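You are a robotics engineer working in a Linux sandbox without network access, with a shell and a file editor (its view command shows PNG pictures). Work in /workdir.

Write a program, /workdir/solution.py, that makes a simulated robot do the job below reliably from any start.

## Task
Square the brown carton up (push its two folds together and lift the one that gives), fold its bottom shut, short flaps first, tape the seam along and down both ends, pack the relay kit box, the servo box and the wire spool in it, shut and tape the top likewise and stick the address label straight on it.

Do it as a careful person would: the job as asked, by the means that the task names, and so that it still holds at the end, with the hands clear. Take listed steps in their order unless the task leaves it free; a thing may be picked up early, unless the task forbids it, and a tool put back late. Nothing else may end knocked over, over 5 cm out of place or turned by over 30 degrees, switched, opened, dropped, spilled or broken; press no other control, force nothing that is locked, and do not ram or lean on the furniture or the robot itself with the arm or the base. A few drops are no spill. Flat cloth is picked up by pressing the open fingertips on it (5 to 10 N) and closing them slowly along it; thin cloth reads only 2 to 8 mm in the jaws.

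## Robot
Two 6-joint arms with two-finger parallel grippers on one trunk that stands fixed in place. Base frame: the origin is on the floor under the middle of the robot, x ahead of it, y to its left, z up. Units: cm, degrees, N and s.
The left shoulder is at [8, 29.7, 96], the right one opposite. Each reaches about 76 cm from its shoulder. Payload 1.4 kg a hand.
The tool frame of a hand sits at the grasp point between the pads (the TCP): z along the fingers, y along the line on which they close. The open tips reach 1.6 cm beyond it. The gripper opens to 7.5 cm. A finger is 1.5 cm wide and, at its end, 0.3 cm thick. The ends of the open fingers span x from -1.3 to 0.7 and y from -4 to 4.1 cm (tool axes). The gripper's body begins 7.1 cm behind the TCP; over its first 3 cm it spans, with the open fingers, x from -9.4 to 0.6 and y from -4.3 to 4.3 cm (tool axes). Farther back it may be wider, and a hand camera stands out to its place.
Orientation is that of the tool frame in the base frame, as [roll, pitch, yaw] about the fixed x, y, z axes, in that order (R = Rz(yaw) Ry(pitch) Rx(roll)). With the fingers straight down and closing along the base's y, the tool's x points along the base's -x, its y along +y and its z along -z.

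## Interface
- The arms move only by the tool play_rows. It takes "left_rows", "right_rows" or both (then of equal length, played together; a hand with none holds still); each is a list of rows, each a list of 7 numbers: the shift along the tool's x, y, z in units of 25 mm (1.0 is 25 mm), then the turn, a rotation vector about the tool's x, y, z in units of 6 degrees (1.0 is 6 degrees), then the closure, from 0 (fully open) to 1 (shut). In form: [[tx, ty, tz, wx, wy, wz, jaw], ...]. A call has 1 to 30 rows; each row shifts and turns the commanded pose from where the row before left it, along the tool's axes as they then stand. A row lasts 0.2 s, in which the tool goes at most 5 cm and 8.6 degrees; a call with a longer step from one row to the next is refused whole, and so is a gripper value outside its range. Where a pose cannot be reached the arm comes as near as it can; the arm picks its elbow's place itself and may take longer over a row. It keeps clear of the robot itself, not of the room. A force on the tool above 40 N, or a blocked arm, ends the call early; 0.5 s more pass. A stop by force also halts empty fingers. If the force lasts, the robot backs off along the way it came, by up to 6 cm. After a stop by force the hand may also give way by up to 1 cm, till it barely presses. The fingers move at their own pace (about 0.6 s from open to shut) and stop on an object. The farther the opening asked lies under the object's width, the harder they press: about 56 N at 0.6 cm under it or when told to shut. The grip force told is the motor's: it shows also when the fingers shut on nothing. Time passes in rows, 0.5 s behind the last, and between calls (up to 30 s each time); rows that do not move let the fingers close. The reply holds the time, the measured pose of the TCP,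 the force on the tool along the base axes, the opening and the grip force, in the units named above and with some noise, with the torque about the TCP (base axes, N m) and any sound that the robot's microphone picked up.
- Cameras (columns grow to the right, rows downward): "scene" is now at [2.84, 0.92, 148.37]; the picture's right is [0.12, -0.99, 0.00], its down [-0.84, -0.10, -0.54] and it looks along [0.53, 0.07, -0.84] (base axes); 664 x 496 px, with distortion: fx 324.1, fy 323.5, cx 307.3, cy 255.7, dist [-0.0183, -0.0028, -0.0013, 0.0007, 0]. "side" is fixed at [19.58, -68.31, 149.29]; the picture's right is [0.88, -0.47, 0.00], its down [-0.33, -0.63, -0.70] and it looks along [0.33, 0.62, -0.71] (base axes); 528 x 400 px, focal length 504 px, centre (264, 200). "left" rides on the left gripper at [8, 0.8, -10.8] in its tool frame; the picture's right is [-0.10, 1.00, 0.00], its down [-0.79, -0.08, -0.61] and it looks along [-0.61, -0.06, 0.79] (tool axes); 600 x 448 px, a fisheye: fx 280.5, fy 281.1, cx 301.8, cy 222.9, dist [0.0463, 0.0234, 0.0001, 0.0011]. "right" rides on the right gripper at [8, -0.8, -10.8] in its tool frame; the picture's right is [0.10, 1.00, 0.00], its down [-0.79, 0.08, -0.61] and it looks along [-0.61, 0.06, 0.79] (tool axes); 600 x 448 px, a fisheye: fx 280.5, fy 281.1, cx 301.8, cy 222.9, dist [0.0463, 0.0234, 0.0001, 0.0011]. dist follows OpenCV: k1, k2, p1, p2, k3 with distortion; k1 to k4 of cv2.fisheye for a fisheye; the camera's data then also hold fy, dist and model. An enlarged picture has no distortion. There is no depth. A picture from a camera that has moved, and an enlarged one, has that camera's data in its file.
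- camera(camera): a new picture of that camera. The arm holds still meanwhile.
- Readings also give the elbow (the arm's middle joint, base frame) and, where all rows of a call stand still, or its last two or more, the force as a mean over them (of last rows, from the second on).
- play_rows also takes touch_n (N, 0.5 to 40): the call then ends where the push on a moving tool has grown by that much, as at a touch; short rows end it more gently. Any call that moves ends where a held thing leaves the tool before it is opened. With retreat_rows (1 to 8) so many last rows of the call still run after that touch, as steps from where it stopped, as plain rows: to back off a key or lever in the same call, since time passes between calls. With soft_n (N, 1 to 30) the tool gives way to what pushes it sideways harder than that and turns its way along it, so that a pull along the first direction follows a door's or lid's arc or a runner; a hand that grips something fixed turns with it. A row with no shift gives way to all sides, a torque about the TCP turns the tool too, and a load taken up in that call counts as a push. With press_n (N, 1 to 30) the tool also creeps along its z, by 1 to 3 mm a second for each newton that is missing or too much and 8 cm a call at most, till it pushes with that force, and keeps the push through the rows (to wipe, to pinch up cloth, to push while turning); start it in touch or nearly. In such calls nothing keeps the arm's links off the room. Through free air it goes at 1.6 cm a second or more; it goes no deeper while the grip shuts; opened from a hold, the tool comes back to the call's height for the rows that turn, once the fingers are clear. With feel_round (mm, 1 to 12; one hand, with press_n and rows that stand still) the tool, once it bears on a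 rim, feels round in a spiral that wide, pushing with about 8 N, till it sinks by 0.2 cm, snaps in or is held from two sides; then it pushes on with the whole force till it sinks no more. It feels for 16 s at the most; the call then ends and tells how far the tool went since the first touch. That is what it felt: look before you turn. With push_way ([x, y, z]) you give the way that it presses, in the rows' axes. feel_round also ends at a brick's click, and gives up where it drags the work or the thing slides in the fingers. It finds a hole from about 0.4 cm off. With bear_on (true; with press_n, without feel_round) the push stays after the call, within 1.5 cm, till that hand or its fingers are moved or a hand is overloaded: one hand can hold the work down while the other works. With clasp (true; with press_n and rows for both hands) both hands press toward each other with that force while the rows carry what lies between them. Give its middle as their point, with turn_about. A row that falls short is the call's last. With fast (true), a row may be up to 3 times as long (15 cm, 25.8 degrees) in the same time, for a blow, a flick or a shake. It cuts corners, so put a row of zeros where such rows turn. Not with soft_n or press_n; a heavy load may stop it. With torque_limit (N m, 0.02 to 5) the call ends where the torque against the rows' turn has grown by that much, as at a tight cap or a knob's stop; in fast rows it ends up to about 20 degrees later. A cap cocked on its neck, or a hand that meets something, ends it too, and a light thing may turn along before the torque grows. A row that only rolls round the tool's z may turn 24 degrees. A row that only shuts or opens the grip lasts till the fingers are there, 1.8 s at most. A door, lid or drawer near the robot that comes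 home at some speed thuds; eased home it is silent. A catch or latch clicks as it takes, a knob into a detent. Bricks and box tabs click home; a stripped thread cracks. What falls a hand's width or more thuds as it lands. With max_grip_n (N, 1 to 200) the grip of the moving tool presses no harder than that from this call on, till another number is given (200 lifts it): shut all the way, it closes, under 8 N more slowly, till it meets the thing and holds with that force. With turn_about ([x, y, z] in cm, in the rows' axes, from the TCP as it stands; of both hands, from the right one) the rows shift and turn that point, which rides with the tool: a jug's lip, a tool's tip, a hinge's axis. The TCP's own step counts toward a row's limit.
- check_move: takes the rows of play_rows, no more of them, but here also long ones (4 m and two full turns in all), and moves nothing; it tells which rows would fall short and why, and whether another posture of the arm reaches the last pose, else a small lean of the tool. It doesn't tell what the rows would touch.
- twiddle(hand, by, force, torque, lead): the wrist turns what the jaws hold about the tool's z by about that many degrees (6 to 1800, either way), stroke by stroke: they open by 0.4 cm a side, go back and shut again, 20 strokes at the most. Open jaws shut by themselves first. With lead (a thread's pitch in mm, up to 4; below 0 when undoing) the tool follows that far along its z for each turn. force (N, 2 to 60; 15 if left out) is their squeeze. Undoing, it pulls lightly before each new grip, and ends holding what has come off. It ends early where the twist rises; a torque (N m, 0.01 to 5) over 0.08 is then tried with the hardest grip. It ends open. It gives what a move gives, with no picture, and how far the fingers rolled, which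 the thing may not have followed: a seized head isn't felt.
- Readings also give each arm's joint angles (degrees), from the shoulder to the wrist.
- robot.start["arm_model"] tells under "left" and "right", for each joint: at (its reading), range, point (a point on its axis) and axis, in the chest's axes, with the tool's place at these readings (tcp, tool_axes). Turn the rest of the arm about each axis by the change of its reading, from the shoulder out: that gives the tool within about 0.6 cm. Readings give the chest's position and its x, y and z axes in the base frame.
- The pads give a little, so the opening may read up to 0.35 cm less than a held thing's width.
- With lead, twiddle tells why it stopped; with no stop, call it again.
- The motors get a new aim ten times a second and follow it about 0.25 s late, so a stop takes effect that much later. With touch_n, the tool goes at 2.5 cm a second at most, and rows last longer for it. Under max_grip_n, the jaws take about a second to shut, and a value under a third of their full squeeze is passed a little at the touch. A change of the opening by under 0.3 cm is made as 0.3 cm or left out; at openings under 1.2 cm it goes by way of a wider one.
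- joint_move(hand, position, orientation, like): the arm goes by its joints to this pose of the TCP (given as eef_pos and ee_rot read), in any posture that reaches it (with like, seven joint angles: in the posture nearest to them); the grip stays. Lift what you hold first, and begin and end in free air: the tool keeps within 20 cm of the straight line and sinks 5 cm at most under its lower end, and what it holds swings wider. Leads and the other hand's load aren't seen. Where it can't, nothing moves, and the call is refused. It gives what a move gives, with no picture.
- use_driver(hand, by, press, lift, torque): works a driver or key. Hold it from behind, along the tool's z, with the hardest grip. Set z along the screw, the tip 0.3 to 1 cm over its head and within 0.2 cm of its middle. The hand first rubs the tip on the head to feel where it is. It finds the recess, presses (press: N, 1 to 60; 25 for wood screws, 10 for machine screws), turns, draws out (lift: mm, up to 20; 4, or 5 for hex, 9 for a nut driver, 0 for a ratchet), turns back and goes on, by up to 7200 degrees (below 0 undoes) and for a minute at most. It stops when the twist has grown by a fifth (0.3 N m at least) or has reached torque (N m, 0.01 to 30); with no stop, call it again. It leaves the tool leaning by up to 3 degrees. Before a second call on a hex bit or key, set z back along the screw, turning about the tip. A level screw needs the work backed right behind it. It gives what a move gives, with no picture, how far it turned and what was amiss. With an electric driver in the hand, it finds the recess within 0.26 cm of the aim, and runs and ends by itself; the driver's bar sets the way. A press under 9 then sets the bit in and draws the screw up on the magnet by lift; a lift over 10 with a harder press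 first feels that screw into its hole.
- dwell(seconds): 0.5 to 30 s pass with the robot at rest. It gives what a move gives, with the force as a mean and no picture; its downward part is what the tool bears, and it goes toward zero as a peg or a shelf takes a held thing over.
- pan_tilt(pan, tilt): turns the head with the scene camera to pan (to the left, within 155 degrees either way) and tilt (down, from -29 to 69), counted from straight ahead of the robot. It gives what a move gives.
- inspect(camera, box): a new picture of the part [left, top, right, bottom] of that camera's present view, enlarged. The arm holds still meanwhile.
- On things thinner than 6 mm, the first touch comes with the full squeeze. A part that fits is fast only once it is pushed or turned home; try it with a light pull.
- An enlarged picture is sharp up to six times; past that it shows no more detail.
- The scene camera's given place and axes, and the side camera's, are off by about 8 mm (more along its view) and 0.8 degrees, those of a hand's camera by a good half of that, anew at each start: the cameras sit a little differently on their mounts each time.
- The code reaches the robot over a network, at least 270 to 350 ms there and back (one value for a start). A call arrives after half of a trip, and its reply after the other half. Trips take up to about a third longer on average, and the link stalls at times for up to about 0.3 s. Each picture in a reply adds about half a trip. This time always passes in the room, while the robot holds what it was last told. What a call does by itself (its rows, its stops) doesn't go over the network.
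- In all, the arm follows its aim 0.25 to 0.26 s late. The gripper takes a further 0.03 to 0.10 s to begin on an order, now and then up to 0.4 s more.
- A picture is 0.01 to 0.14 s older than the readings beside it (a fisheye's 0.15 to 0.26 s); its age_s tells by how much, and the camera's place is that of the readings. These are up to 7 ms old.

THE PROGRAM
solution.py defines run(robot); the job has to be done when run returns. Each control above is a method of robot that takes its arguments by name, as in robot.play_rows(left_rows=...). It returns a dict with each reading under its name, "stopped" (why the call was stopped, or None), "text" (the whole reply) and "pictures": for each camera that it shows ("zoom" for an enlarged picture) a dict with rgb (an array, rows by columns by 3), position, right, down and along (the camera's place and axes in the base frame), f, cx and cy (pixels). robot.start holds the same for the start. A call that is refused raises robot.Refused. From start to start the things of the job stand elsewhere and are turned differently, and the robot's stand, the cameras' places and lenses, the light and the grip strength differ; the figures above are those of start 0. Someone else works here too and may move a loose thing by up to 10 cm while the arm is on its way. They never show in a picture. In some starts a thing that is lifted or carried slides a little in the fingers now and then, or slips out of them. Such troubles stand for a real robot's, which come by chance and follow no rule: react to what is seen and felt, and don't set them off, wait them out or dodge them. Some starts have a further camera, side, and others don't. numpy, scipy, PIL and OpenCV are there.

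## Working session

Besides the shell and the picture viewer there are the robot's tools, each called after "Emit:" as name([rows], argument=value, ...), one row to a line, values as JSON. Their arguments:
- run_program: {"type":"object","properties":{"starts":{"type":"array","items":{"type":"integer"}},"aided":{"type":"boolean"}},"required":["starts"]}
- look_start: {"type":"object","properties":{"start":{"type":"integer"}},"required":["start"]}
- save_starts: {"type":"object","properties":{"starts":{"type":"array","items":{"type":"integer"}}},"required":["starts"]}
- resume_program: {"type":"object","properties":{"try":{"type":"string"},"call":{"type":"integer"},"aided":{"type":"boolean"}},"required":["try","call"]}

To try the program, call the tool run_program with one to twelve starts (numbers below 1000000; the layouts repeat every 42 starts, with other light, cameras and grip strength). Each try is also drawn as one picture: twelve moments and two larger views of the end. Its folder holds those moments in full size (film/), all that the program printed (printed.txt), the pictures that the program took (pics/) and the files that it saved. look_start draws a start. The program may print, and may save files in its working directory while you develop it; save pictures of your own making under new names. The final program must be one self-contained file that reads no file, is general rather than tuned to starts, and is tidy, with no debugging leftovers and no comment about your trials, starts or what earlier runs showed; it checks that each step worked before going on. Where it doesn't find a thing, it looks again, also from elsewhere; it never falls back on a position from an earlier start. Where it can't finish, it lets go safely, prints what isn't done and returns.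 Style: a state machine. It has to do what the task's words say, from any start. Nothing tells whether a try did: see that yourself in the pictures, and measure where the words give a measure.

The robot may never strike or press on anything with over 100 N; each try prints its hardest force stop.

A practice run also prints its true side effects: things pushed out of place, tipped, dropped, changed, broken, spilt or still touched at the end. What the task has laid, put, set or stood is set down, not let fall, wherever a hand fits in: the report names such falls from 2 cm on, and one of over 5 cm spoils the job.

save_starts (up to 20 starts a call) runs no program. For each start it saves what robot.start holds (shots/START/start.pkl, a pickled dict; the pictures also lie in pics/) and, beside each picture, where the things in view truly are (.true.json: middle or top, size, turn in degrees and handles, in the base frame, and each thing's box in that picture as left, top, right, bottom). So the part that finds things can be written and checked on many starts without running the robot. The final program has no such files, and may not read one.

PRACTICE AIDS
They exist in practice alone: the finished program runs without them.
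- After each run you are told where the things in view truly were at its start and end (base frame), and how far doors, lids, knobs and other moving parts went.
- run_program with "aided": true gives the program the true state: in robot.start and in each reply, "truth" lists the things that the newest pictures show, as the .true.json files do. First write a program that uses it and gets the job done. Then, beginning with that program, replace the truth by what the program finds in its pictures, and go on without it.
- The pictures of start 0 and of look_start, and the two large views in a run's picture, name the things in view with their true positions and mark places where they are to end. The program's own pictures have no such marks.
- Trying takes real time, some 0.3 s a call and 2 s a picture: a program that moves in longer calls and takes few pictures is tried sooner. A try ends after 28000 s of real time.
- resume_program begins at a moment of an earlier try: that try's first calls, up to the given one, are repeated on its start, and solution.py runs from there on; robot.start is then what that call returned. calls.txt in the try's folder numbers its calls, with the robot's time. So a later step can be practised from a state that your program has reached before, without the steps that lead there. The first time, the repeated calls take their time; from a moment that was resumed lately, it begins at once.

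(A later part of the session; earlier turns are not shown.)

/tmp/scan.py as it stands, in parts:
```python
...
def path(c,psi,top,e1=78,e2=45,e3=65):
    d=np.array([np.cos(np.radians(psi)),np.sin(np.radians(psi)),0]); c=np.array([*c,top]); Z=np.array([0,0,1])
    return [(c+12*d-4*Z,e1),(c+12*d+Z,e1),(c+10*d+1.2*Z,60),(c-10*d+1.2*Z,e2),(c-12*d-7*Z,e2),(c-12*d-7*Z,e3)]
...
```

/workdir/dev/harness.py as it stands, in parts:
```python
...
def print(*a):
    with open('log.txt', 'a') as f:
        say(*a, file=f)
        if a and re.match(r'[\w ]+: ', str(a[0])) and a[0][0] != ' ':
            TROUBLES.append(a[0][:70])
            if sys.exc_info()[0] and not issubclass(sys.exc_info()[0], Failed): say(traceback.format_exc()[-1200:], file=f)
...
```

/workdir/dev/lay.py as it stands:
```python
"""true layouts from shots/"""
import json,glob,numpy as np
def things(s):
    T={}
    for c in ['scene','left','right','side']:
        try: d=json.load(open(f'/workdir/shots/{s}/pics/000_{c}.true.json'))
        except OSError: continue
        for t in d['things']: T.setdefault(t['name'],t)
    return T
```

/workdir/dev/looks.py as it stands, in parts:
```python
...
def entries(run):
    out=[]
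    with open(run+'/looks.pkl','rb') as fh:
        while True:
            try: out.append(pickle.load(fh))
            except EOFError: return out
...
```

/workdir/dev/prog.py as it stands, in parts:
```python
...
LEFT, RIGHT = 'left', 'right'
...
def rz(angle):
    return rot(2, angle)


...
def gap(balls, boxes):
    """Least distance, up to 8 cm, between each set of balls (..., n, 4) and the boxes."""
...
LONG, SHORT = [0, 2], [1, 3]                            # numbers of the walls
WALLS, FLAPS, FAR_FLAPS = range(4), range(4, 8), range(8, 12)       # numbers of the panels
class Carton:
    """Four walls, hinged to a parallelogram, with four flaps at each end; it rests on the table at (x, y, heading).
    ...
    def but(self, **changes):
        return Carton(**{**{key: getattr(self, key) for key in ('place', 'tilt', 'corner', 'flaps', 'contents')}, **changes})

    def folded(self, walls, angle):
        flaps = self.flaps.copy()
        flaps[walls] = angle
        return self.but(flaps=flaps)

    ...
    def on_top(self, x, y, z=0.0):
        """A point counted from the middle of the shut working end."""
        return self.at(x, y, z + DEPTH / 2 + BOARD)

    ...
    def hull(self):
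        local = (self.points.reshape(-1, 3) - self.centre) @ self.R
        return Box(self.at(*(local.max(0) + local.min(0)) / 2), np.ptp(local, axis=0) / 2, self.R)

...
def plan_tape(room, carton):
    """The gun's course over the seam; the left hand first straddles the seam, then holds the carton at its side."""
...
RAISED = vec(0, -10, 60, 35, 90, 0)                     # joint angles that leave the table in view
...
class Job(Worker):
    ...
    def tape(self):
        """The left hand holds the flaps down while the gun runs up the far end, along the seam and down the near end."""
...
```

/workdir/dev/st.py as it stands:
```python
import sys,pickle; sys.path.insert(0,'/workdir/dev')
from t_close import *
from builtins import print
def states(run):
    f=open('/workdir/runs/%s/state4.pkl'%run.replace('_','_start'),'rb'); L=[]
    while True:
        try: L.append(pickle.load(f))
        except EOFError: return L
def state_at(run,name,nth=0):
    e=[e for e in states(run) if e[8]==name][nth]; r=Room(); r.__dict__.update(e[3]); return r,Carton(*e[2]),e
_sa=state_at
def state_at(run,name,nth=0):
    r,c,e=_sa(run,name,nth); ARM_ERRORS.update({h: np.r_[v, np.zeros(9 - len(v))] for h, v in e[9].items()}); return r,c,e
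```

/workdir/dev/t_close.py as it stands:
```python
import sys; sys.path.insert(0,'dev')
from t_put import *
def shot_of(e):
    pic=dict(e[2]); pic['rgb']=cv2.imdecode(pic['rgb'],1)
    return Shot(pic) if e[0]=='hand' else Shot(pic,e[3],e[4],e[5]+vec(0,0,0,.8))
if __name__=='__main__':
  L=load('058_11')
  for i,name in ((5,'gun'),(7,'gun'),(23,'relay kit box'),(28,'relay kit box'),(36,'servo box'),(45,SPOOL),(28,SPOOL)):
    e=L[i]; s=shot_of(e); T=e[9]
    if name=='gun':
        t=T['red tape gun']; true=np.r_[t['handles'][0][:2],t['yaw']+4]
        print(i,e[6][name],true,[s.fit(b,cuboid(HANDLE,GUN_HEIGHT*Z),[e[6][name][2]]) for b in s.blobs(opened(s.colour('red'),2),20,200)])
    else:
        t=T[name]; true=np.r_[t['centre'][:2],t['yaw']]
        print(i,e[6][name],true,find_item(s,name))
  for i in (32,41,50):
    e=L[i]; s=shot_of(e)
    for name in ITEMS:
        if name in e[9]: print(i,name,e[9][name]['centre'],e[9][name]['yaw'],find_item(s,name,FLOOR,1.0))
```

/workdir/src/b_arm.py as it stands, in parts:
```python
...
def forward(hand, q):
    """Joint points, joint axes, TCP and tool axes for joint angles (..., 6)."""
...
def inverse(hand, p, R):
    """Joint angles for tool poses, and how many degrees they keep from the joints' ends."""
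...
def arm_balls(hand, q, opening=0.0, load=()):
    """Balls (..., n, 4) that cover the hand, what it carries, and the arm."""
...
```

```bash
cd /workdir && tail -35 runs/073_start38/tape.txt | cut -c1-110; sed -n '/^@5[23][0-9] /p;/^@54[0-4] /p' runs/073_start38/text.txt | grep -n "heard\|stopped" | sed 's/play_rows {} //' | cut -c1-230
```

```text
@486 go 15.5 5.0 e92 [0. 0.] sd0.2 m[15.3 -0.5  4.6]
@494 go 15.0 -4.8 e92 [0. 0.] sd-0.5 m[14.5 -0.9 -4.8]
@495 go 14.0 -4.8 e92 [0. 0.] sd-0.4 m[13.6 -0.8 -5.2]
@496 go 12.0 -4.8 e92 [-7.  0.] sd-0.4 m[10.6 -0.9 -5. ]  rip
@497 go 10.6 -1.4 e92 [-7.  0.] sd-0.5 m[10.5 -0.3 -1.9]  rip
@498 go 10.5 -0.3 e92 [-5.  0.] sd-0.6 m[10.6 -0.4 -0.7]
@499 go 10.5 0.3 e92 [-3.  0.] sd-0.8 m[10.5 -0.4  0.1]
@500 go 11.5 0.6 e92 [0. 0.] sd-0.7 m[11.2 -0.8  0.7]
@501 go 11.5 2.9 e92 [0. 0.] sd-0.8 m[11.5 -0.6  2.7]
@502 go 9.6 2.9 e92 [0. 0.] sd-0.7 m[ 9.2 -1.   2.7]
@503 go 9.5 1.0 e90 [ 0. -3.] sd-0.7 m[ 8.7 -0.7  1. ]  rip
@504 go 8.9 1.0 e89 [ 0. -8.] sd-0.7 m[ 8.6 -0.8  0.8]
@505 go 7.3 0.8 e86 [ 0. -8.] sd-0.7 m[ 7.4 -0.5  0.7]  rip
@507 go 5.0 0.7 e82 [ 0. -8.] sd-0.9 m[ 5.3 -0.8  0.6]  rip
@508 go 3.0 0.6 e78 [ 0. -8.] sd-0.9 m[ 3.5 -0.8  0.5]  rip
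@512 go 1.0 0.5 e67 [ 0. -8.] sd-0.8 m[ 1.1 -1.1  0.3]  rip
@513 go -1.0 0.3 e57 [ 0. -8.] sd-0.6 m[-0.6 -1.3  0. ]  rip
@514 go -3.0 0.0 e47 [ 0. -8.] sd-0.4 m[-2.3 -1.5 -0.3]  rip
@515 go -5.0 -0.3 e37 [ 0. -8.] sd-0.2 m[-4.1 -1.4 -0.4]  rip
@516 go -7.0 -0.4 e27 [ 0. -8.] sd-0.2 m[-6.6 -0.9 -0.5]  rip, rip
@517 go -8.0 -0.5 e27 [ 0. -8.] sd-0.3 m[-7.8 -0.4 -0.5]  rip
@518 go -8.5 -0.5 e27 [ 0. -8.] sd-0.5 m[-8.4 -0.3 -0.5]
@519 go -9.0 -0.5 e27 [ 0. -8.] sd-0.7 m[-9.1 -0.3 -0.5]
@520 go -9.5 -0.5 e27 [ 0. -8.] sd-0.8 m[-9.7 -0.4 -0.5]  rip
@521 go -10.0 -0.5 e27 [ 0. -7.] sd-0.9 m[-10.1  -0.6  -0.5]
@522 go -10.5 -0.5 e27 [ 0. -7.] sd-1.0 m[-10.8  -0.6  -0.5]
@523 go -11.0 -0.5 e27 [ 0. -7.] sd-1.2 m[-13.1  -0.2  -2.5]
@524 go -13.2 -3.1 e27 [0. 0.] sd-1.1 m[-13.6  -1.2  -3.6]
@525 go -12.4 -3.3 e27 [7. 0.] sd-0.7 m[-11.6  -2.2  -3.3]  rip
@526 go -11.6 -6.8 e27 [7. 0.] sd-0.4 m[-11.2  -1.7  -6.9]  rip, snap, rip
@527 go -11.6 -6.8 e40 [5. 0.] sd-0.5 m[-11.3  -0.7  -6.7]
@528 go -11.6 -6.8 e48 [5. 0.] sd-0.6 m[-11.4  -0.5  -6.7]
@529 go -11.6 -6.8 e56 [5. 0.] sd-0.8 m[-11.8  -0.3  -6.4]  snap
@530 go -16.0 -1.0 e56 [0. 0.] sd-0.9 m[-16.6  -0.3  -1. ]
@531 go -16.0 6.0 e56 [0. 0.] sd-1.1 m[-16.7  -0.4   5.9]
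1:@520 l m[46.4 -9.2 85.7] aim[46.5 -7.3 82. ] F[ 0.2  3.8 16.9] w0.0 r m[24.5  4.6 98.1] aim[26.   4.1 96.8] F[ 0.4 -5.5  3.7] w2.2  heard: rip gun[ 8.9  1.6 -0.1] g50
6:@525 l m[46.5 -9.3 85.8] aim[46.5 -7.3 82. ] F[ 0.9  0.7 15.2] w0.0 r m[22.3  5.7 94.7] aim[24.8  2.9 94.9] F[-4.7  9.6 -7.3] w2.2  heard: rip gun[ 8.6  1.4 -0.2] g50
7:@526 l m[46.7 -9.6 85.8] aim[46.5 -7.3 82. ] F[-0.1  0.6 14.3] w0.0 r m[23.1  5.6 91.4] aim[25.5  2.5 91.3] F[-7.2  3.3  0.6] w2.2  heard: rip, snap, rip gun[ 8.5  1.3 -0.3] g50
10:@529 l m[46.8 -9.6 85.8] aim[46.5 -7.3 82. ] F[-0.2  0.5 15. ] w0.0 r m[28.8  0.1 98.2] aim[31.3 -2.9 97.2] F[-4.2  9.8 -5.1] w2.2  heard: snap gun[ 8.8  1.  -0.2] g50
14:@533 l m[ 42.7  29.8 141.6] aim[ 43.8  30.1 139.8] F[ 2.1 -0.3  3.5] w0.0 r m[ 25.3   3.2 110.6] aim[ 27.4   2.1 110.3] F[ 1.3  0.8 -6.6] w2.2  heard: thud, thud gun[9.  1.2 0.1] g50
```

```bash
cd /workdir && sed -n '/^@53[0-6] /p' runs/073_start38/text.txt | sed 's/play_rows {} //' | cut -c1-230; grep -n "STOP" runs/073_start38/log.txt; sed -n '530,536p' runs/073_start38/calls.txt; python3 dev/looks.py 073_38 | tr ' ' '\n' | grep -E "tape|fetch" | tr '\n' ' '; echo; sed -n '/^@79[0-9] /p;/^@80[0-9] /p' runs/073_start21/text.txt | sed 's/play_rows {} //' | cut -c1-170 | tail -12; ls -la --time-style=full-iso runs/073_start21/pics | awk '{print $7,$9}' | cut -c1-8,19-40 | sort | awk 'NR%30==0' | tr '\n' ' '
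```

```text
@530 l m[46.8 -9.6 85.8] aim[46.5 -7.3 82. ] F[ 0.   0.6 16.4] w0.0 r m[ 25.5   3.5 103.7] aim[ 27.6   2.3 103.3] F[ 1.  -4.5 -7.4] w2.2  gun[9.1 1.3 0. ] g50
@531 l m[46.8 -9.6 85.8] aim[46.5 -7.3 82. ] F[ 0.5  0.6 14.7] w0.0 r m[ 25.3   3.3 110.6] aim[ 27.4   2.1 110.3] F[ 1.3 -1.5 -8.8] w2.2  gun[9.1 1.2 0.2] g50
@532 l m[47.  -9.7 88.3] aim[47.2 -9.5 88.7] F[ 0.5 -0.3 -7.7] w0.0 r m[ 25.3   3.2 110.6] aim[ 27.4   2.1 110.3] F[ 1.8 -0.8 -8.3] w2.2  gun[9.1 1.3 0.2] g50
@533 l m[ 42.7  29.8 141.6] aim[ 43.8  30.1 139.8] F[ 2.1 -0.3  3.5] w0.0 r m[ 25.3   3.2 110.6] aim[ 27.4   2.1 110.3] F[ 1.3  0.8 -6.6] w2.2  heard: thud, thud gun[9.  1.2 0.1] g50
@534 l m[ 42.7  29.8 141.6] aim[ 43.8  30.1 139.8] F[ 1.1 -0.7  1.4] w0.0 r m[ 53.  -37.4 114.2] aim[ 39.3 -55.9  96.6] F[-1.1  0.5 -2.9] w2.2  gun[9.3 2.1 0.3] g50
@535 l m[ 42.7  29.8 141.6] aim[ 43.8  30.1 139.8] F[ 2.2 -0.5  0.8] w0.0 r m[ 37.7 -57.3  95.9] aim[ 39.3 -55.9  96.6] F[ 4.3 -9.2 -2.6] w2.2  gun[ 9.   1.8 -0.4] g50
@536 l m[ 42.7  29.8 141.6] aim[ 43.8  30.1 139.8] F[ 0.3 -1.  -0.1] w0.0 r m[ 37.8 -57.6  79.7] aim[ 39.4 -56.   80. ] F[-0.5  0.1 -1.2] w2.2  gun[ 9.5  1.6 -0.4] g50
13:  STOP@83 stopped in row 3 (right hand): the force on the tool passed its limit at 41 N (the readings are from after the
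22:  STOP@140 stopped in row 1 (right hand): the held thing left the tool; the commanded pose is now the measured one
45:  STOP@289 stopped in row 4 (left hand): the held thing left the tool; the commanded pose is now the measured one
530 1439.9 s play_rows
531 1442.3 s play_rows
532 1445.8 s play_rows
533 1450.7 s play_rows
534 1458.1 s play_rows
535 1462.7 s play_rows
536 1467.0 s play_rows
42:fetch_gun@201W 43:fetch_gun@202 44:fetch_gun@204H 45:tape@214W 46:tape@215 47:tape@217 48:tape@232 49:tape@266 95:fetch_gun@475W 96:fetch_gun@476 97:fetch_gun@478H 98:tape@488W 99:tape@489 100:tape@491 101:tape@506 102:tape@541 103:tape@543W 104:tape@544 105:fetch_gun@546 106:fetch_gun@548W 107:fetch_gun@549 108:fetch_gun@552W 109:fetch_gun@553 110:fetch_gun@555W 111:fetch_gun@556 112:fetch_gun@559W 113:fetch_gun@560 114:fetch_gun@562W 115:fetch_gun@563 116:fetch_gun@566W 117:fetch_gun@567 118:fetch_gun@569W 119:fetch_gun@570 
@794 l m[ 39.4 -19.2  85.2] aim[ 38.4 -19.2  86.4] F[ 1.8 -1.8 -5. ] w1.2 r m[ 44.8 -25.2  86.8] aim[ 45.  -25.4  86.2] F[-4.4 -0.6  1.6] w0.0 
@796 dwell {'seconds': 0.5} l m[ 34.6 -14.9  88.1] aim[ 30.9 -12.6  92.5] F[-4.   4.5  2.4] w1.2 r m[ 44.8 -25.2  86.8] aim[ 45.  -25.4  86.2] F[-0.7 -0.7  0.3] w0.0 
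@797 l m[ 34.6 -14.9  88.1] aim[ 33.5 -15.2  89.1] F[-2.5  4.9  2.3] w1.2 r m[ 45.5 -25.3  90.4] aim[ 45.2 -25.3  90.3] F[-0.7 -0.6 -3.5] w0.0 
@798 l m[ 34.6 -14.9  88.1] aim[ 33.5 -15.2  89.1] F[-2.7  4.5  2.3] w1.2 r m[ 45.4 -25.3  90.5] aim[ 45.2 -25.3  90.3] F[ 0.8  0.8 -3.2] w0.0 
@800 dwell {'seconds': 0.5} l m[ 50.1   8.2 120. ] aim[ 40.9  30.4 140.1] F[-1.1 -0.5  2.1] w1.2 r m[ 45.5 -25.3  90.5] aim[ 45.2 -25.3  90.3] F[-0.1  0.2 -0.9] w0.0 
@801 l m[ 42.   30.4 139.1] aim[ 40.9  30.4 140.1] F[-0.5 -0.3 -2.5] w1.2 r m[ 45.5 -25.3  90.5] aim[ 45.3 -25.3  90. ] F[ 1.2  0.  -0.4] w0.0 
@802 joint_move {'hand': 'left', 'position': [42.04288330282741, 30.1766837997226, 138.878515856534], 'like': [0.45215577982991473, -10.722083525076684, 0.0, 60.354134687
@803 l m[ 42.   30.2 139.2] aim[ 40.9  30.4 140.1] F[-1.2  0.  -3.1] w1.2 r m[ 42.2 -22.6  90. ] aim[ 42.2 -22.7  89.6] F[7.8 0.8 0.3] w0.0 
@805 dwell {'seconds': 0.5} l m[ 42.   30.2 139.2] aim[ 40.9  30.4 140.1] F[ 0.7 -0.4 -1.1] w1.2 r m[ 42.4 -22.6  89.8] aim[ 42.2 -22.7  89.6] F[ 1.  -0.4 -0.5] w0.0 
@806 l m[ 42.   30.2 139.2] aim[ 40.9  30.4 140.4] F[ 0.6  0.2 -0.3] w1.2 r m[ 39.2 -19.8  90. ] aim[ 39.2 -20.1  89.6] F[7.6 2.2 0.9] w0.0 
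@808 dwell {'seconds': 0.5} l m[ 42.   30.2 139.2] aim[ 40.9  30.4 140.4] F[-0.8  0.  -3.6] w1.2 r m[ 39.5 -19.8  89.8] aim[ 39.2 -20.1  89.6] F[1.2 1.1 2.7] w0.0 
@809 l m[ 42.   30.2 139.2] aim[ 40.9  30.4 140.4] F[-2.1  0.2 -4.2] w1.2 r m[ 39.5 -19.8  89.7] aim[ 39.3 -20.   89.3] F[1.5 0.4 1.1] w0.0 
00:00:00 023_zoom.json 00:00:00 059_left.json 00:00:00 102_scene.json 00:00:00 139_scene.json 00:00:00 167_scene.json 00:00:00 280_zoom.json 00:00:00 342_scene.json 00:00:00 437_zoom.json 00:00:00 507_scene.json 00:00:00 561_right.json 00:00:00 657_zoom.json 00:00:00 682_zoom.json 00:00:00 772_zoom.json 00:00:00 807_scene.json 00:00:00 838_zoom.json 
```

```bash
cd /workdir && grep -c "dwell {'seconds': 0.5}" runs/07[123]_start*/text.txt | grep -v ":0"; grep -v "^  in \|^  see\|^  bring\|^  close" runs/073_start3/log.txt | tail -12 | cut -c1-120 | tr '\n' '|'; echo; grep -h "^end" runs/072_start*/log.txt | cut -c1-60 | tr '\n' '|'; cat > /tmp/t38.py <<'EOF'
import sys; sys.path.insert(0,'/workdir/dev')
from st import *
r,c,e=state_at('073_38','tape',1)
print(c.place,c.flaps, r.places['label'])
p=plan_tape(r,c); L=p.poses[LEFT]
for k in (3,4): print((L[k][0]-c.on_top(0,0))@c.R, (c.R.T@L[k][1]).round(2).T.tolist())
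q0=inverse(LEFT,*L[3])[0]; q1=inverse(LEFT,*forward(LEFT,RAISED)[2:])[0]; print(q0,q1)
shut=c.folded(WALLS,90)
tip=L[4][0]
for a in (0,10,20):
    pl=np.r_[(tip+rz(a)@(c.centre-tip))[:2],c.place[2]+a]; t=shut.but(place=pl)
    out=[]
    for s in np.linspace(0,.3,11):
        b=arm_balls(LEFT,q0+(q1-q0)*s,0,()); g=[gap(b[k:k+1],[t.hull()]) for k in range(len(b))]; k=np.argmin(g); out.append('%.1f(%d)'%(g[k],k))
    print(a,*out)
for s in np.linspace(0,.3,7): print(forward(LEFT,q0+(q1-q0)*s)[2])
EOF
python3 /tmp/t38.py; sed -n 1,138p src/b_arm.py | grep -n "BALLS\|def " 
```

```text
runs/073_start21/text.txt:6
runs/073_start3/text.txt:3
runs/073_start39/text.txt:3
fold_long @517 t=1433|fetch_gun @518 t=1434|tape @528 t=1452|  aside 1.2 True|  aside 1.3 True|return_gun @586 t=1596 ('rip', 17) ('snap', 2)|peel @602 t=1628|stick @619 t=1674|smooth @634 t=1709|check_label @644 t=1730|Done: the label is 0 degrees off the seam.|end None @649 t=1740 real=7018 cpu=159|
end None @596 t=1608 real=2231 cpu=156|end None @578 t=1607 real=2288 cpu=153|end None @478 t=1260 real=1762 cpu=189|end None @335 t=923 real=1364 cpu=120|end None @439 t=1461 real=2899 cpu=1184|end None @598 t=1629 real=2372 cpu=193|end None @583 t=1563 real=2092 cpu=144|end None @624 t=1696 real=2271 cpu=181|end None @359 t=1028 real=1415 cpu=153|end None @625 t=1725 real=2360 cpu=186|end None @616 t=1757 real=2464 cpu=209|end None @670 t=1880 real=2527 cpu=239|[ 42.7 -14.8 -49. ] [53.  89.  51.8 87.8 90.  90.  90.  90. ] [52.2 17.1 18.9]
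[-1.   6.8  3.9] [[-0.78, -0.48, -0.41], [-0.06, 0.7, -0.71], [0.63, -0.53, -0.57]]
[-1.   6.8  1.2] [[-0.78, -0.48, -0.41], [-0.06, 0.7, -0.71], [0.63, -0.53, -0.57]]
[31.9 51.2 67.3 23.7 46.5 18.4] [ -0. -10.  60.  35.  90.  -0.]
0 2.6(0) 4.1(0) 5.7(0) 7.6(0) 8.0(0) 8.0(0) 8.0(0) 8.0(0) 8.0(0) 8.0(0) 8.0(0)
10 2.6(0) 4.1(0) 5.7(0) 7.5(0) 8.0(0) 8.0(0) 8.0(0) 8.0(0) 8.0(0) 8.0(0) 8.0(0)
20 2.6(0) 4.1(0) 5.7(0) 7.4(0) 8.0(0) 8.0(0) 8.0(0) 8.0(0) 8.0(0) 8.0(0) 8.0(0)
[47.2 -9.5 88.7]
[49.1 -8.3 91.2]
[50.8 -6.9 93.9]
[52.3 -5.3 96.5]
[53.6 -3.6 99.2]
[ 54.8  -1.8 102. ]
[ 55.7   0.1 104.8]
17:TIP_BALLS, FINGER_BALLS = 8, 22                         # so many leading balls of a hand are fingertips and fingers
22:def shoulder_base(hand):
26:def forward(hand, q):
47:def inverse(hand, p, R):
69:def joint_ends(hand, margin=0.0):
73:def nearest_pose(hand, q):
78:def as_true(hand, pose, errors):
85:def as_read(hand, pose):
91:def arm_balls(hand, q, opening=0.0, load=()):
96:    side = np.sign(local[:, 1:2]) * (np.arange(len(local)) < FINGER_BALLS)[:, None] * Y / 2
110:def body_gap(hand, q, opening):
116:def outreach(hand, q):
122:def pressing(hand, pose, force, at=TIP):
130:def pointing(yaw, pitch, roll=0):
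135:def tip_at(point, R):
```

```bash
cd /workdir && for s in 3 39; do grep -B2 -A1 "dwell {'seconds': 0.5}" runs/073_start$s/text.txt | sed 's/play_rows {} //' | cut -c1-165; grep -A5 "^peel" runs/073_start$s/log.txt | cut -c1-100 | tr '\n' '|'; echo; done; python3 dev/looks.py 073_3 | tr ' ' '\n' | tail -8 | tr '\n' ' ';  python3 dev/looks.py 073_39 | tr ' ' '\n' | tail -6 | tr '\n' ' '; python3 dev/looks.py 073_21 | tr ' ' '\n' | tail -5 | tr '\n' ' '; python3 dev/looks.py 073_38:101,104 073_3:-1 073_39:-1 073_21:-1 073_23:-1 3
```

```text
@629 l m[43.9 -8.6 84.9] aim[42.9 -9.1 85.8] F[-2.9  1.6  4.3] w0.0 r m[ 48.3 -16.1  86.6] aim[ 48.4 -16.4  86.1] F[ 0.5 -0.2  3. ] w0.0 
@630 l m[43.9 -8.7 85. ] aim[42.9 -9.1 86.4] F[ 1.8 -2.7 -4.3] w1.2 r m[ 48.3 -16.1  86.5] aim[ 48.4 -16.4  86.1] F[-0.1 -1.2  2.3] w0.0 
@632 dwell {'seconds': 0.5} l m[38.  -2.  89.9] aim[36.4 -1.4 92.5] F[-4.2  4.   2.5] w1.2 r m[ 48.3 -16.   86.5] aim[ 48.4 -16.4  86.1] F[-0.2 -0.9  0.8] w0.0 
@633 l m[38.  -2.  89.9] aim[37.  -2.5 91.4] F[-2.8  3.2  2.1] w1.2 r m[ 48.8 -16.3  90.1] aim[ 48.7 -16.3  90.3] F[-0.2  1.5 -3.8] w0.0 
@634 l m[38.  -2.  89.9] aim[37.  -2.5 91.4] F[-1.7  3.3  2. ] w1.2 r m[ 48.7 -16.3  90.1] aim[ 48.7 -16.3  90.3] F[ 0.3  0.7 -3.1] w0.0 
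@636 dwell {'seconds': 0.5} l m[ 42.1  30.  139.5] aim[ 41.1  29.8 140.6] F[0.7 1.1 3.7] w1.2 r m[ 48.7 -16.3  90.1] aim[ 48.7 -16.3  90.3] F[2.1 2.5 0.9] w0.0 
@637 l m[ 42.1  30.  139.4] aim[ 41.1  29.8 140.6] F[ 1.7 -0.4  5.2] w1.2 r m[ 48.7 -16.3  90.1] aim[ 48.8 -16.3  90. ] F[2.6 1.1 0.7] w0.0 
@638 joint_move {'hand': 'left', 'position': [41.98019720159428, 29.78752747271581, 138.82337979490148], 'like': [-0.003380858882339787, -10.323417647259328, 0.0, 59
@639 l m[ 42.   29.9 139.1] aim[ 41.1  29.8 140.6] F[1.3 0.5 3.9] w1.2 r m[ 45.6 -13.3  89.5] aim[ 46.1 -13.2  89.6] F[9.6 4.5 0.4] w0.0 
@641 dwell {'seconds': 0.5} l m[ 42.   29.9 139.1] aim[ 41.1  29.8 140.6] F[-0.4 -0.7  0.3] w1.2 r m[ 46.1 -13.1  89.5] aim[ 46.1 -13.2  89.6] F[-1.8 -0.2  0.1] w0.0
@642 l m[ 42.   29.9 139.1] aim[ 41.1  29.9 140.9] F[-0.5  0.1  0.2] w1.2 r m[ 43.2 -10.2  89.5] aim[ 43.5 -10.2  89.6] F[8.9 5.6 1.3] w0.0 
peel @602 t=1628|  see [ 44.4 -14.9 -49.6] t0 c89 f[90 90 90 90 90 90 90 90] off [ 0.4  0.1 -0.6]|  in rel[ 6.1  3.5  1.9 -6.4  0. ] ser[-1.6 -3.7  2.   0.6  4. ] wir[-2.2  4.1  1.9 20.6  6. ]|  bring [ 44.4 -14.9 -49.6] 0.5 cpu4|stick @619 t=1674|smooth @634 t=1709|
@642 l m[42.3 -7.1 86.5] aim[42.3 -7.1 85.8] F[-2.3  3.   2.3] w0.0 r m[ 48.5 -13.1  86.5] aim[ 48.6 -13.8  86.1] F[-6.2 -3.   1.2] w0.0 
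@643 l m[42.4 -7.2 86.9] aim[42.3 -7.1 86.4] F[-0.6  1.2 -4.9] w1.2 r m[ 48.5 -13.1  86.5] aim[ 48.6 -13.8  86.1] F[-6.3 -2.9  0.3] w0.0 
@645 dwell {'seconds': 0.5} l m[35.8 -1.1 91.9] aim[35.  -0.2 92.5] F[-3.2  3.3  2.4] w1.2 r m[ 48.5 -13.1  86.5] aim[ 48.6 -13.8  86.1] F[-1.  -0.2  0.8] w0.0 
@646 l m[35.8 -1.1 91.9] aim[35.8 -1.2 91.5] F[-3.1  3.5  2.2] w1.2 r m[ 48.7 -13.   90.2] aim[ 48.8 -13.7  90.3] F[ 1.1 -1.1 -4. ] w0.0 
@647 l m[35.8 -1.1 92. ] aim[35.8 -1.2 91.5] F[-3.5  2.4  2. ] w1.2 r m[ 48.7 -12.9  90.3] aim[ 48.8 -13.7  90.3] F[ 0.  -0.1 -3.8] w0.0 
@649 dwell {'seconds': 0.5} l m[ 46.9  26.6 135.6] aim[ 42.5  29.4 140. ] F[2.3 0.1 5. ] w1.2 r m[ 48.7 -12.9  90.3] aim[ 48.8 -13.7  90.3] F[ 0.1 -0.8 -0.5] w0.0 
@650 l m[ 42.2  29.8 140.9] aim[ 42.5  29.4 140. ] F[-1.1 -0.8 -4.7] w1.2 r m[ 48.7 -12.9  90.3] aim[ 48.8 -13.6  90.1] F[ 0.1 -0.7 -1.3] w0.0 
@651 joint_move {'hand': 'left', 'position': [42.18095163713963, 29.739871960172106, 140.2970111879226], 'like': [-0.08945299518645214, -10.48553049074064, 0.0, 59.7
@652 l m[ 42.1  29.9 140.7] aim[ 42.5  29.4 140. ] F[-0.1 -1.4  0.2] w1.2 r m[ 45.5 -10.2  89.5] aim[ 45.9 -10.9  89.6] F[ 3.1  1.9 -1.6] w0.0 
@654 dwell {'seconds': 0.5} l m[ 42.1  29.9 140.7] aim[ 42.5  29.4 140. ] F[ 0.5 -0.9 -0.3] w1.2 r m[ 45.8 -10.   89.6] aim[ 45.9 -10.9  89.6] F[-7.2 -2.5 -1.7] w0.0
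@655 l m[ 42.1  29.9 140.7] aim[ 42.5  29.6 140.5] F[ 0.2 -0.8  0.2] w1.2 r m[42.6 -7.4 89.6] aim[43.  -8.2 89.6] F[8.1 4.9 0.2] w0.0 
peel @626 t=1680|  bring [ 44.4 -12.7 -43.4] 1.5 cpu0|stick @634 t=1700|smooth @647 t=1732|check_label @657 t=1754|  in rel[ 4.9  4.   1.9 -0.6  0. ] ser[-1.2 -3.5  2.  -0.6  4. ] wir[-2.7  4.1  1.9 61.4  6. ]|
122:peel@608W 123:peel@609 124:peel@614 125:stick@622W 126:stick@623 127:stick@625W 128:stick@626 129:check_label@648 121:peel@628W 122:peel@629 123:stick@636 124:stick@638W 125:stick@639 126:check_label@661 218:peel@781W 219:peel@782 220:stick@789 221:stick@790 222:check_label@815 
```

View /workdir/view/m.png

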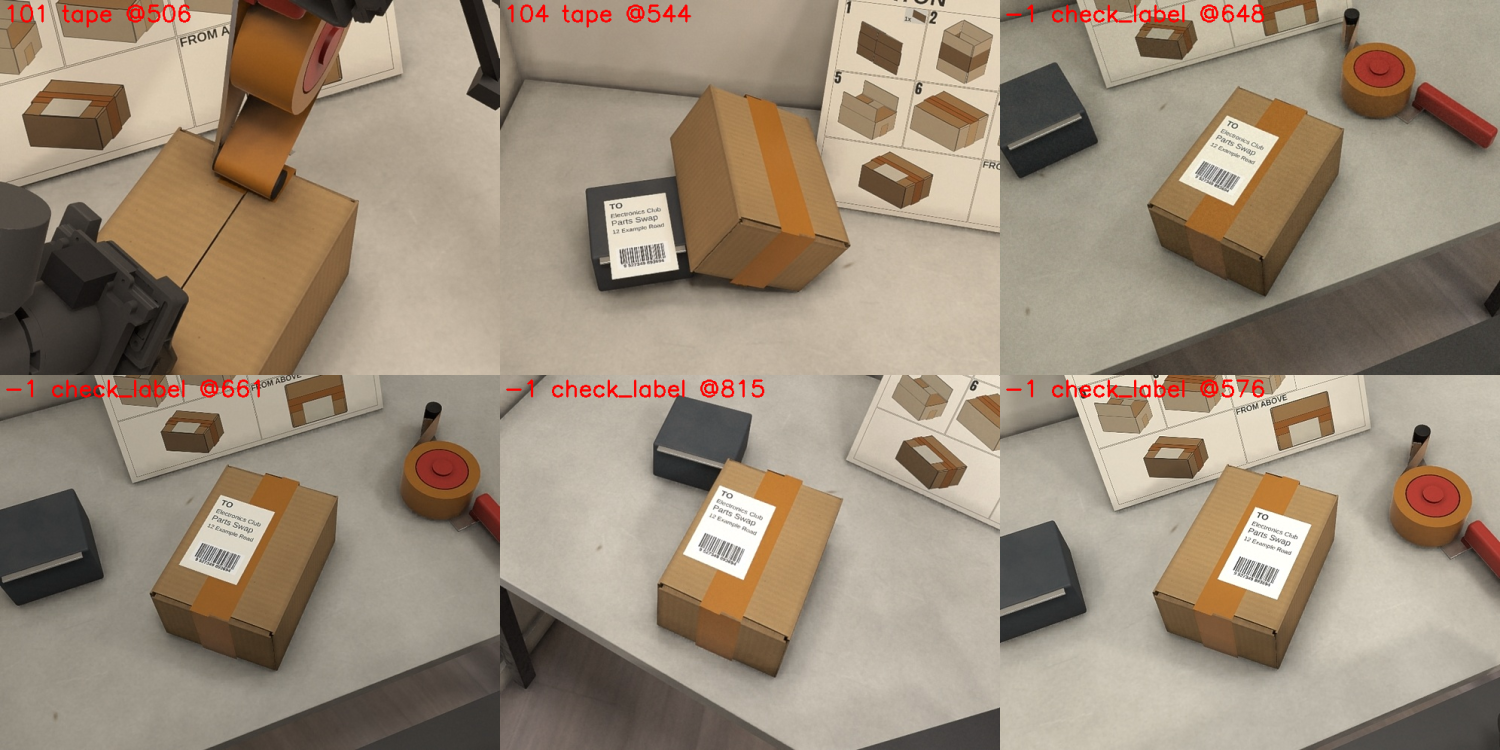

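```bash
cd /workdir
cat > /tmp/tl.py <<'EOF'
import sys,glob,re; sys.path.insert(0,'/workdir/dev')
from looks import *
for run in sorted(glob.glob('/workdir/runs/07[123]_start*')):
    log=open(run+'/log.txt').read()
    if 'Done' not in log: continue
    e=entries(run)[-1]; T=e[9]; c=Carton(*e[8]); l=T.get('address label')
    m=re.search(r't=(\d+) real=(\d+)',log)
    print(run[-11:], '%.1f'%(int(m[2])/int(m[1])), l and ((np.array(l['centre'])-c.on_top(0,0))@c.R).round(2).tolist(), l and {k:v for k,v in l.items() if k in('size','tilt')}, re.findall(r"return_gun @\d+ t=\d+ (.*)",log)[:1])
EOF
python3 /tmp/tl.py; grep -A12 "^pick" runs/073_start25/log.txt | grep -B7 -A3 "missed" | cut -c1-130 | head -30; grep -B8 -A6 "true_up: there" runs/073_start36/log.txt | cut -c1-130
```

```text
071_start19 1.2 [0.12, 2.9, -0.26] {'size': [7.6, 11.4, 0.0], 'tilt': 0} ["('rip', 17) ('snap', 2)"]
/071_start7 1.2 [-0.65, 3.32, -0.26] {'size': [7.6, 11.4, 0.0], 'tilt': 0} ["('rip', 16) ('snap', 2)"]
072_start16 1.4 [-0.36, 3.08, -0.26] {'size': [7.6, 11.4, 0.0], 'tilt': 0} ["('rip', 17) ('snap', 2)"]
072_start17 1.4 [0.03, -2.45, -0.26] {'size': [7.6, 11.4, 0.0], 'tilt': 0} ["('rip', 19) ('snap', 4)"]
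072_start30 1.5 [-0.35, 2.8, -0.26] {'size': [7.6, 11.4, 0.0], 'tilt': 0} ["('rip', 17) ('snap', 2)"]
072_start32 1.3 [0.11, 3.3, -0.26] {'size': [7.6, 11.4, 0.0], 'tilt': 0} ["('rip', 17) ('snap', 2)"]
072_start33 1.3 [-0.6, 2.62, -0.26] {'size': [7.6, 11.4, 0.0], 'tilt': 0} ["('rip', 19) ('snap', 4)"]
072_start35 1.4 [-0.21, 2.63, -0.26] {'size': [7.6, 11.4, 0.0], 'tilt': 0} ["('rip', 17) ('snap', 2)"]
072_start37 1.4 [-3.88, -2.77, -0.16] {'size': [7.6, 11.4, 0.0], 'tilt': 2} ["('rip', 17) ('snap', 2)"]
072_start40 1.3 [-1.13, -2.52, -0.16] {'size': [7.6, 11.4, 0.0], 'tilt': 2} ["('rip', 17) ('snap', 2)"]
/073_start0 1.3 [-0.22, -2.1, -0.26] {'size': [7.6, 11.4, 0.0], 'tilt': 0} ["('rip', 18) ('snap', 2)"]
/073_start1 1.2 [-0.11, 2.74, -0.26] {'size': [7.6, 11.4, 0.0], 'tilt': 0} ["('rip', 17) ('snap', 2)"]
/073_start2 1.2 [-0.39, -2.35, -0.26] {'size': [7.6, 11.4, 0.0], 'tilt': 0} ["('rip', 17) ('snap', 2)"]
073_start21 4.6 [0.08, 3.31, -0.16] {'size': [7.6, 11.4, 0.0], 'tilt': 1} ["('rip', 17) ('snap', 1)"]
073_start23 1.2 [-0.65, -2.45, -0.26] {'size': [7.6, 11.4, 0.0], 'tilt': 0} ["('rip', 17) ('snap', 2)"]
073_start25 1.2 [-0.17, 2.7, -0.26] {'size': [7.6, 11.4, 0.0], 'tilt': 0} ["('rip', 17) ('snap', 2)"]
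/073_start3 4.0 [-0.25, 2.88, -0.26] {'size': [7.6, 11.4, 0.0], 'tilt': 0} ["('rip', 17) ('snap', 2)"]
073_start34 1.2 [-0.51, 3.18, -0.16] {'size': [7.6, 11.4, 0.0], 'tilt': 2} ["('rip', 17) ('snap', 2)"]
073_start36 1.2 [0.19, -2.5, -0.26] {'size': [7.6, 11.4, 0.0], 'tilt': 0} ["('rip', 18) ('snap', 4)"]
073_start39 4.1 [-0.7, 2.81, -0.26] {'size': [7.6, 11.4, 0.0], 'tilt': 0} ["('rip', 17) ('snap', 2)"]
073_start41 1.2 [-0.48, 2.23, -0.26] {'size': [7.6, 11.4, 0.0], 'tilt': 0} ["('rip', 17) ('snap', 2)"]
  in rel[5.4 3.4 1.9 0.  0. ]
pick @328 t=892
turn_round @330 t=894
  see [44.1 -2.3  8.4] t0 c93 f[ 0  1 12  0 90 90 90 90] off [ 0.1  0.7 -0.6]
  in rel[ 5.3  3.3  1.9 -0.4  0. ]
pick @341 t=923
  in rel[-5.4 -3.4  1.9 -0.4  0. ]
pick: the flap was missed
pick @351 t=945
  in rel[-5.3 -3.4  1.9 -0.4  0. ]
  see [  43.3   -0.5 -174.6] t0 c91 f[13 -1 -3  2 90 90 90 90] off [-0.8  2.  -3. ]
  in rel[-5.3 -2.7  1.9 -2.4  0. ]
pick: the flap was missed
pick @362 t=970
  in rel[-5.3 -2.7  1.9 -2.4  0. ]
  see [  44.9   -2.8 -133.1] t0 c93 f[ 1 -1  1  2 90 90 90 90] off [ 0.9  0.2 -2.1]
  see [  48.7  -11.9 -101.9] t90 c50 f[0 0 0 0 0 0 0 0] off [ 0.9  4.3 -1.5]
stand_up @138 t=313
  bring [  48.7  -11.9 -101.9] 1.2 cpu1
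  see [  37.9  -10.9 -109.6] t0 c73 f[-12  -9   8   9   0   0   0   0] off [-3.1 -1.9 -0.7]
true_up @150 t=348
  see [ 41.8  -8.1 -89.5] t0 c72 f[-3 -3  7  9  0  0  0  0] off [-2.2 -2.1  1.5]
  see [ 41.8  -7.1 -90.1] t0 c66 f[-4 -8  5  6  0  0  0  0] off [-2.2 -1.1  0.9]
  see [ 41.7  -6.4 -89.5] t0 c63 f[-4 -9  4  5  0  0  0  0] off [-2.3 -0.4  1.5]
true_up: there is no room to work on the carton
true_up @178 t=423
  see [ 41.6  -6.8 -89.5] t0 c62 f[-4  2  2  1  0  0  0  0] off [-0.1 -0.4  0. ]
  see [ 42.4  -5.8 -91. ] t0 c64 f[ 0  3 -2  0  0  0  0  0] off [-1.6  0.2  0. ]
  see [ 43.7  -5.9 -88.9] t0 c64 f[-1  2 -1  0  0  0  0  0] off [-0.3  0.1  2.1]
  bring [ 43.7  -5.9 -88.9] 1.7 cpu7
fold_short @209 t=501
```

```bash
cd /workdir && cat > /tmp/tf.py <<'EOF'
import glob,re
for run in sorted(glob.glob('/workdir/runs/07[23]_start*')):
    try: tp=open(run+'/tape.txt').read().split('\n')
    except: continue
    T={l.split()[0]:l for l in open(run+'/text.txt')}
    for l in tp:
        if 'go -16.0 6.0' in l:
            n=int(l.split()[0][1:]); 
            if n<400: continue
            g=lambda k:[list(map(float,x.split())) for x in re.findall(r'\[([^\]]*)\]',T['@%d'%k].split(' l m')[1])[:3]]
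            first=max(int(x.split()[0][1:]) for x in tp if 'go 1.0' in x and int(x.split()[0][1:])<n)
            a,b,z=g(n),g(n+1),g(first)
            print(run[-7:], 'slid',[round(u-v,1) for u,v in zip(a[0],z[0])],'F',a[2][2],'lift',[round(u-v,1) for u,v in zip(b[0],a[0])],'F',b[2])
EOF
python3 /tmp/tf.py
```

```text
start16 slid [0.5, -0.4, 0.0] F 13.2 lift [0.3, -0.4, 3.4] F [1.5, -0.8, -3.8]
start17 slid [0.4, -0.3, 0.1] F 12.8 lift [0.1, -0.3, 3.2] F [-9.4, 2.4, -0.5]
start30 slid [0.7, -0.4, 0.1] F 11.8 lift [0.1, -0.4, 3.3] F [0.3, 0.6, -3.6]
start32 slid [0.5, -0.4, 0.1] F 13.8 lift [0.6, -0.3, 3.1] F [0.4, 0.1, -4.5]
start33 slid [0.5, -0.2, 0.0] F 12.7 lift [0.3, -0.2, 3.1] F [4.5, -0.4, -6.5]
start35 slid [0.6, -0.6, -0.1] F 12.6 lift [0.0, -0.1, 3.1] F [0.1, -0.4, -3.4]
start37 slid [0.6, -0.4, 0.1] F 11.4 lift [0.1, -0.4, 3.6] F [0.6, 0.3, -3.9]
start40 slid [0.4, -0.4, 0.0] F 12.7 lift [0.4, -0.4, 3.1] F [1.6, -0.8, -3.8]
_start0 slid [0.1, -0.1, 0.0] F 15.9 lift [0.2, -0.4, 2.9] F [0.0, -0.8, -3.7]
_start1 slid [0.4, -0.5, 0.0] F 14.3 lift [0.3, -0.1, 3.2] F [3.0, -2.1, -4.2]
_start2 slid [0.5, -0.1, -0.1] F 12.3 lift [0.5, -0.2, 3.4] F [1.3, 0.4, -4.2]
start21 slid [0.9, -0.7, 0.0] F 12.6 lift [0.0, -0.4, 3.3] F [0.3, -0.6, -4.2]
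start23 slid [0.7, -0.6, 0.0] F 11.7 lift [0.2, -0.1, 3.1] F [0.7, -1.6, -4.0]
start25 slid [0.5, -0.7, 0.0] F 13.3 lift [0.1, -0.1, 3.2] F [0.1, -0.7, -3.8]
_start3 slid [0.5, -0.3, 0.0] F 13.7 lift [0.2, -0.2, 3.2] F [0.6, -0.5, -4.1]
start34 slid [0.5, -0.5, 0.1] F 12.0 lift [-0.4, -0.2, 3.0] F [1.6, 0.6, -3.6]
start36 slid [0.2, -0.2, 0.0] F 15.3 lift [0.4, -0.3, 2.9] F [2.4, -0.6, -2.7]
start38 slid [0.4, -0.4, 0.0] F 14.7 lift [0.2, -0.1, 2.5] F [0.5, -0.3, -7.7]
start39 slid [0.5, -0.5, 0.1] F 12.7 lift [0.2, -0.3, 3.2] F [0.8, -1.7, -4.6]
start41 slid [0.3, -0.2, 0.0] F 12.0 lift [0.9, -0.4, 3.8] F [0.3, 1.6, -2.9]
```

```bash
cd /workdir && cat > /tmp/t9.py <<'EOF'
import sys; sys.path.insert(0,'/workdir/dev')
from st import *
import layouts
print([n for n in dir(layouts) if not n.startswith('_')][-8:])
EOF
cat dev/layouts.py | head -40; cat dev/mock2.py | head -70; ls runs | grep -E "start(9|27)$"; sed -n '/^@34[3-9] /p;/^@35[4-8] /p' runs/073_start25/text.txt | sed 's/play_rows {} //' | cut -c1-150
```

```text
"""rooms for offline planning"""
import sys; sys.path[:0]=['/workdir/dev']
from prog import *
import lay,surv
np.set_printoptions(precision=2,suppress=True,linewidth=170,legacy='1.25')
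def real(s):
    import glob,pickle
    for f in sorted(glob.glob('/workdir/runs/*_start*/state4.pkl'))[::-1]:
        if int(f.split('start')[1].split('/')[0])%42!=s: continue
        with open(f,'rb') as fh:
            try: e=[pickle.load(fh) for _ in range(2)][1]
            except EOFError: continue
        if e[8] in ('square_up','park_gun','calibrate') and e[2][2]==2 and e[6]<16:
            r=Room(); r.__dict__.update(e[3]); return r,Carton(*e[2])
def layout(s):
    if real(s): return real(s)
    T=lay.things(s)
    if s in surv.S: T={**surv.truth(s),**T}
    r=Room()
    for n in ITEMS: r.places[n]=vec(*T[n]['centre'][:2],T[n]['yaw'])
    t=T['address label']; r.places['label']=vec(*t['centre'][:2],t['yaw']+90)
    t=T['brown carton inside']; h=t['yaw']; c=np.array(t['top'])+rz(h)@vec(7.5,4.5,0); flat=Carton(vec(c[0],c[1],h),90,2)
    th={9:40,27:40,21:-42}.get(s,0)
    n=rz(th)@X; d=min((flat.points.reshape(-1,3)@n).min()-2,min(r.places[k][:2]@n[:2] for k in ITEMS)-5); r.edge=vec(*(d*n)[:2],th)
    t=T.get('red tape gun')
    if t: g=np.array(t['centre'])-rz(t['yaw']+4)@vec(9.5,1.15,0); r.places['gun']=vec(g[0],g[1],t['yaw']+4)
    else:
        g=flat.centre+rz(th)@vec(-4,-32,0); r.places['gun']=vec(g[0],g[1],th+12)
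    import pickle; G=pickle.load(open('/workdir/dev/guns.pkl','rb'))
    if s in G: r.places['gun']=G[s]
    l=d*n+rz(th)@vec(41,flat.centre@rz(th)@Y-10,0); r.places['leaflet']=vec(l[0],l[1],th)
    y=max((rz(-th)@vec(*p[:2],0))[1] for p in r.places.values())+14; y=max(y,(rz(-th)@vec(15,43,0))[1],(rz(-th)@vec(-15,43,0))[1]); w=rz(th)@vec(40,y,0); r.places['wall']=vec(w[0],w[1],th)
    return r,flat
"""kinematic dry run of solution.py (dev build) on layouts: python3 dev/mock2.py STATE s1 s2 ..."""
import sys,os,tempfile,time,types,io,contextlib
sys.path.insert(0,'/workdir/dev')
import layouts
import numpy as np
M=types.ModuleType('sol'); exec(compile(open('/workdir/solution.py').read(),'/workdir/solution.py','exec'),M.__dict__)
from scipy.spatial.transform import Rotation
class Robot:
    class Refused(Exception): pass
    def __init__(s):
        s.P={h:M.forward(h,M.RAISED)[2:] for h in M.HANDS}; s.j={h:0 for h in M.HANDS}; s.t=0; s.start=s.rep()
    def rep(s,stopped=None):
        r=dict(time_s=s.t,stopped=stopped,text='heard: rip, snap',pictures={})
        for h in M.HANDS:
            r[h+'_eef_pos']=list(s.P[h][0]); r[h+'_ee_rot']=list(Rotation.from_matrix(s.P[h][1]).as_euler('xyz',degrees=True)); r[h+'_grip_width']=max(.3,7.5*(1-s.j[h])); r[h+'_grip_force']=0; r[h+'_force']=[0,0,0]; r[h+'_torque']=[0,0,0]
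        return r
    def play_rows(s,**k):
        for h in M.HANDS:
            for w in k.get(h+'_rows',[]):
                assert np.linalg.norm(w[:3])<=2.001 and np.linalg.norm(w[3:6])<=8.6/6 and 0<=w[6]<=1,w
                p,R=s.P[h]; s.P[h]=(p+R@w[:3]*2.5,R@M.turn(np.array(w[3:6])*6)); s.j[h]=w[6]
                m=M.inverse(h,*s.P[h])[1]
                if m<0:
                    s.bad=min(getattr(s,'bad',0),m)
                    if os.environ.get('WHY'): import traceback; print([(f.name,f.lineno) for f in traceback.extract_stack()[1:-2]],h,M.inverse(h,*s.P[h])[0])
        s.t+=.8+.2*max(len(k.get(h+'_rows',[])) for h in M.HANDS)
        return s.rep()
    def dwell(s,seconds): s.t+=seconds; return s.rep()
class MockJob(M.Job):
    def look(s,expected): s.carton=expected; s.robot.t+=1.5
    def bring(s,*a,**k):
        p=M.Job.bring(s,*a,**k); print(' [%s %.1f]'%(s.carton.place.round(0),p.score),end=''); return p
if os.path.exists('/workdir/dev/mock_extra.py'): exec(open('/workdir/dev/mock_extra.py').read())
for n in map(int,sys.argv[2:]):
    job=MockJob(Robot()); r,flat=layouts.layout(n); job.room.places,job.room.edge=r.places,r.edge; job.carton=M.Carton(flat.place,90,2); job.packer='right' if n==21 else 'left'
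    st='park_gun'; print(n,end=''); c0=time.process_time()
    for k in range(60):
        if not st or st==sys.argv[1]: break
        t0=time.process_time(); print(' |',st,end='')
        try: st=getattr(job,st)()
        except Exception as e: print(' FAILED',repr(e)[:100],end=''); break
        if time.process_time()-t0>6: print(' (%.0fs)'%(time.process_time()-t0),end='')
        if getattr(job.robot,'bad',0): print(' REACH%.0f'%job.robot.bad,end=''); job.robot.bad=0
    print('  t=%d cpu=%d'%(job.robot.t,time.process_time()-c0),flush=True)
050_start27
050_start9
051_start27
051_start9
068_start9
@343 l m[ 42.3  30.5 137.8] aim[ 40.8  30.7 140.4] F[-0.6  0.1 -0.1] w6.0 r m[42.9  3.  94.5] aim[42.9  3.1 94.5] F[-5.8 -4.6 -0.4] w3.7 
@345 l m[ 42.3  30.5 137.8] aim[ 40.8  30.7 140.4] F[0.  0.7 0.3] w6.0 r m[42.2  6.4 91.9] aim[42.7  4.1 90.1] F[-4.1  1.3 14.4] w3.8 
@346 l m[ 42.3  30.5 137.8] aim[ 40.8  30.7 140.4] F[ 0.7 -0.8  1.1] w6.0 r m[42.1  7.5 92.5] aim[42.7  4.1 90.1] F[-8.   0.5 17.7] w0.0 
@347 l m[ 42.3  30.5 137.8] aim[ 40.8  30.7 140.4] F[-0.8  0.1  0.5] w6.0 r m[42.3  6.9 91.8] aim[42.7  4.1 90.1] F[ 0.6  5.7 14.2] w3.5 
@348 l m[ 42.3  30.5 137.8] aim[ 40.8  30.7 140.4] F[-0.1  0.   0.2] w6.0 r m[42.9  3.4 94.1] aim[42.9  3.1 94.5] F[-0.2 -0.5 -3.3] w3.4 
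@349 l m[ 42.3  30.5 137.8] aim[ 40.8  30.7 140.4] F[0.3 0.  1. ] w6.0 r m[ 42.6 -29.6 139.1] aim[ 42.  -30.  140.3] F[0.7 1.  3.9] w3.4 
@354 l m[ 42.3  30.5 137.9] aim[ 40.8  30.7 140.4] F[0.3 0.3 0.9] w6.0 r m[43.   2.8 94.4] aim[43.   2.8 94.5] F[-6.1 -6.4 -1.5] w3.7 
@356 l m[ 42.3  30.5 137.9] aim[ 40.8  30.7 140.4] F[0.6 0.4 0.6] w6.0 r m[42.3  6.  91.9] aim[42.8  3.8 90.1] F[-4.6  1.2 14.1] w3.8 
@357 l m[ 42.3  30.5 137.9] aim[ 40.8  30.7 140.4] F[ 0.4 -0.6 -0.1] w6.0 r m[42.7  3.9 90.1] aim[42.8  3.8 90.1] F[-8.5 -7.2 -1.8] w0.0 
@358 l m[ 42.3  30.5 137.9] aim[ 40.8  30.7 140.4] F[-0.2  0.5  0.4] w6.0 r m[42.7  3.9 90.1] aim[42.8  3.8 90.1] F[-0.8 -0.4  0.3] w3.4 
```

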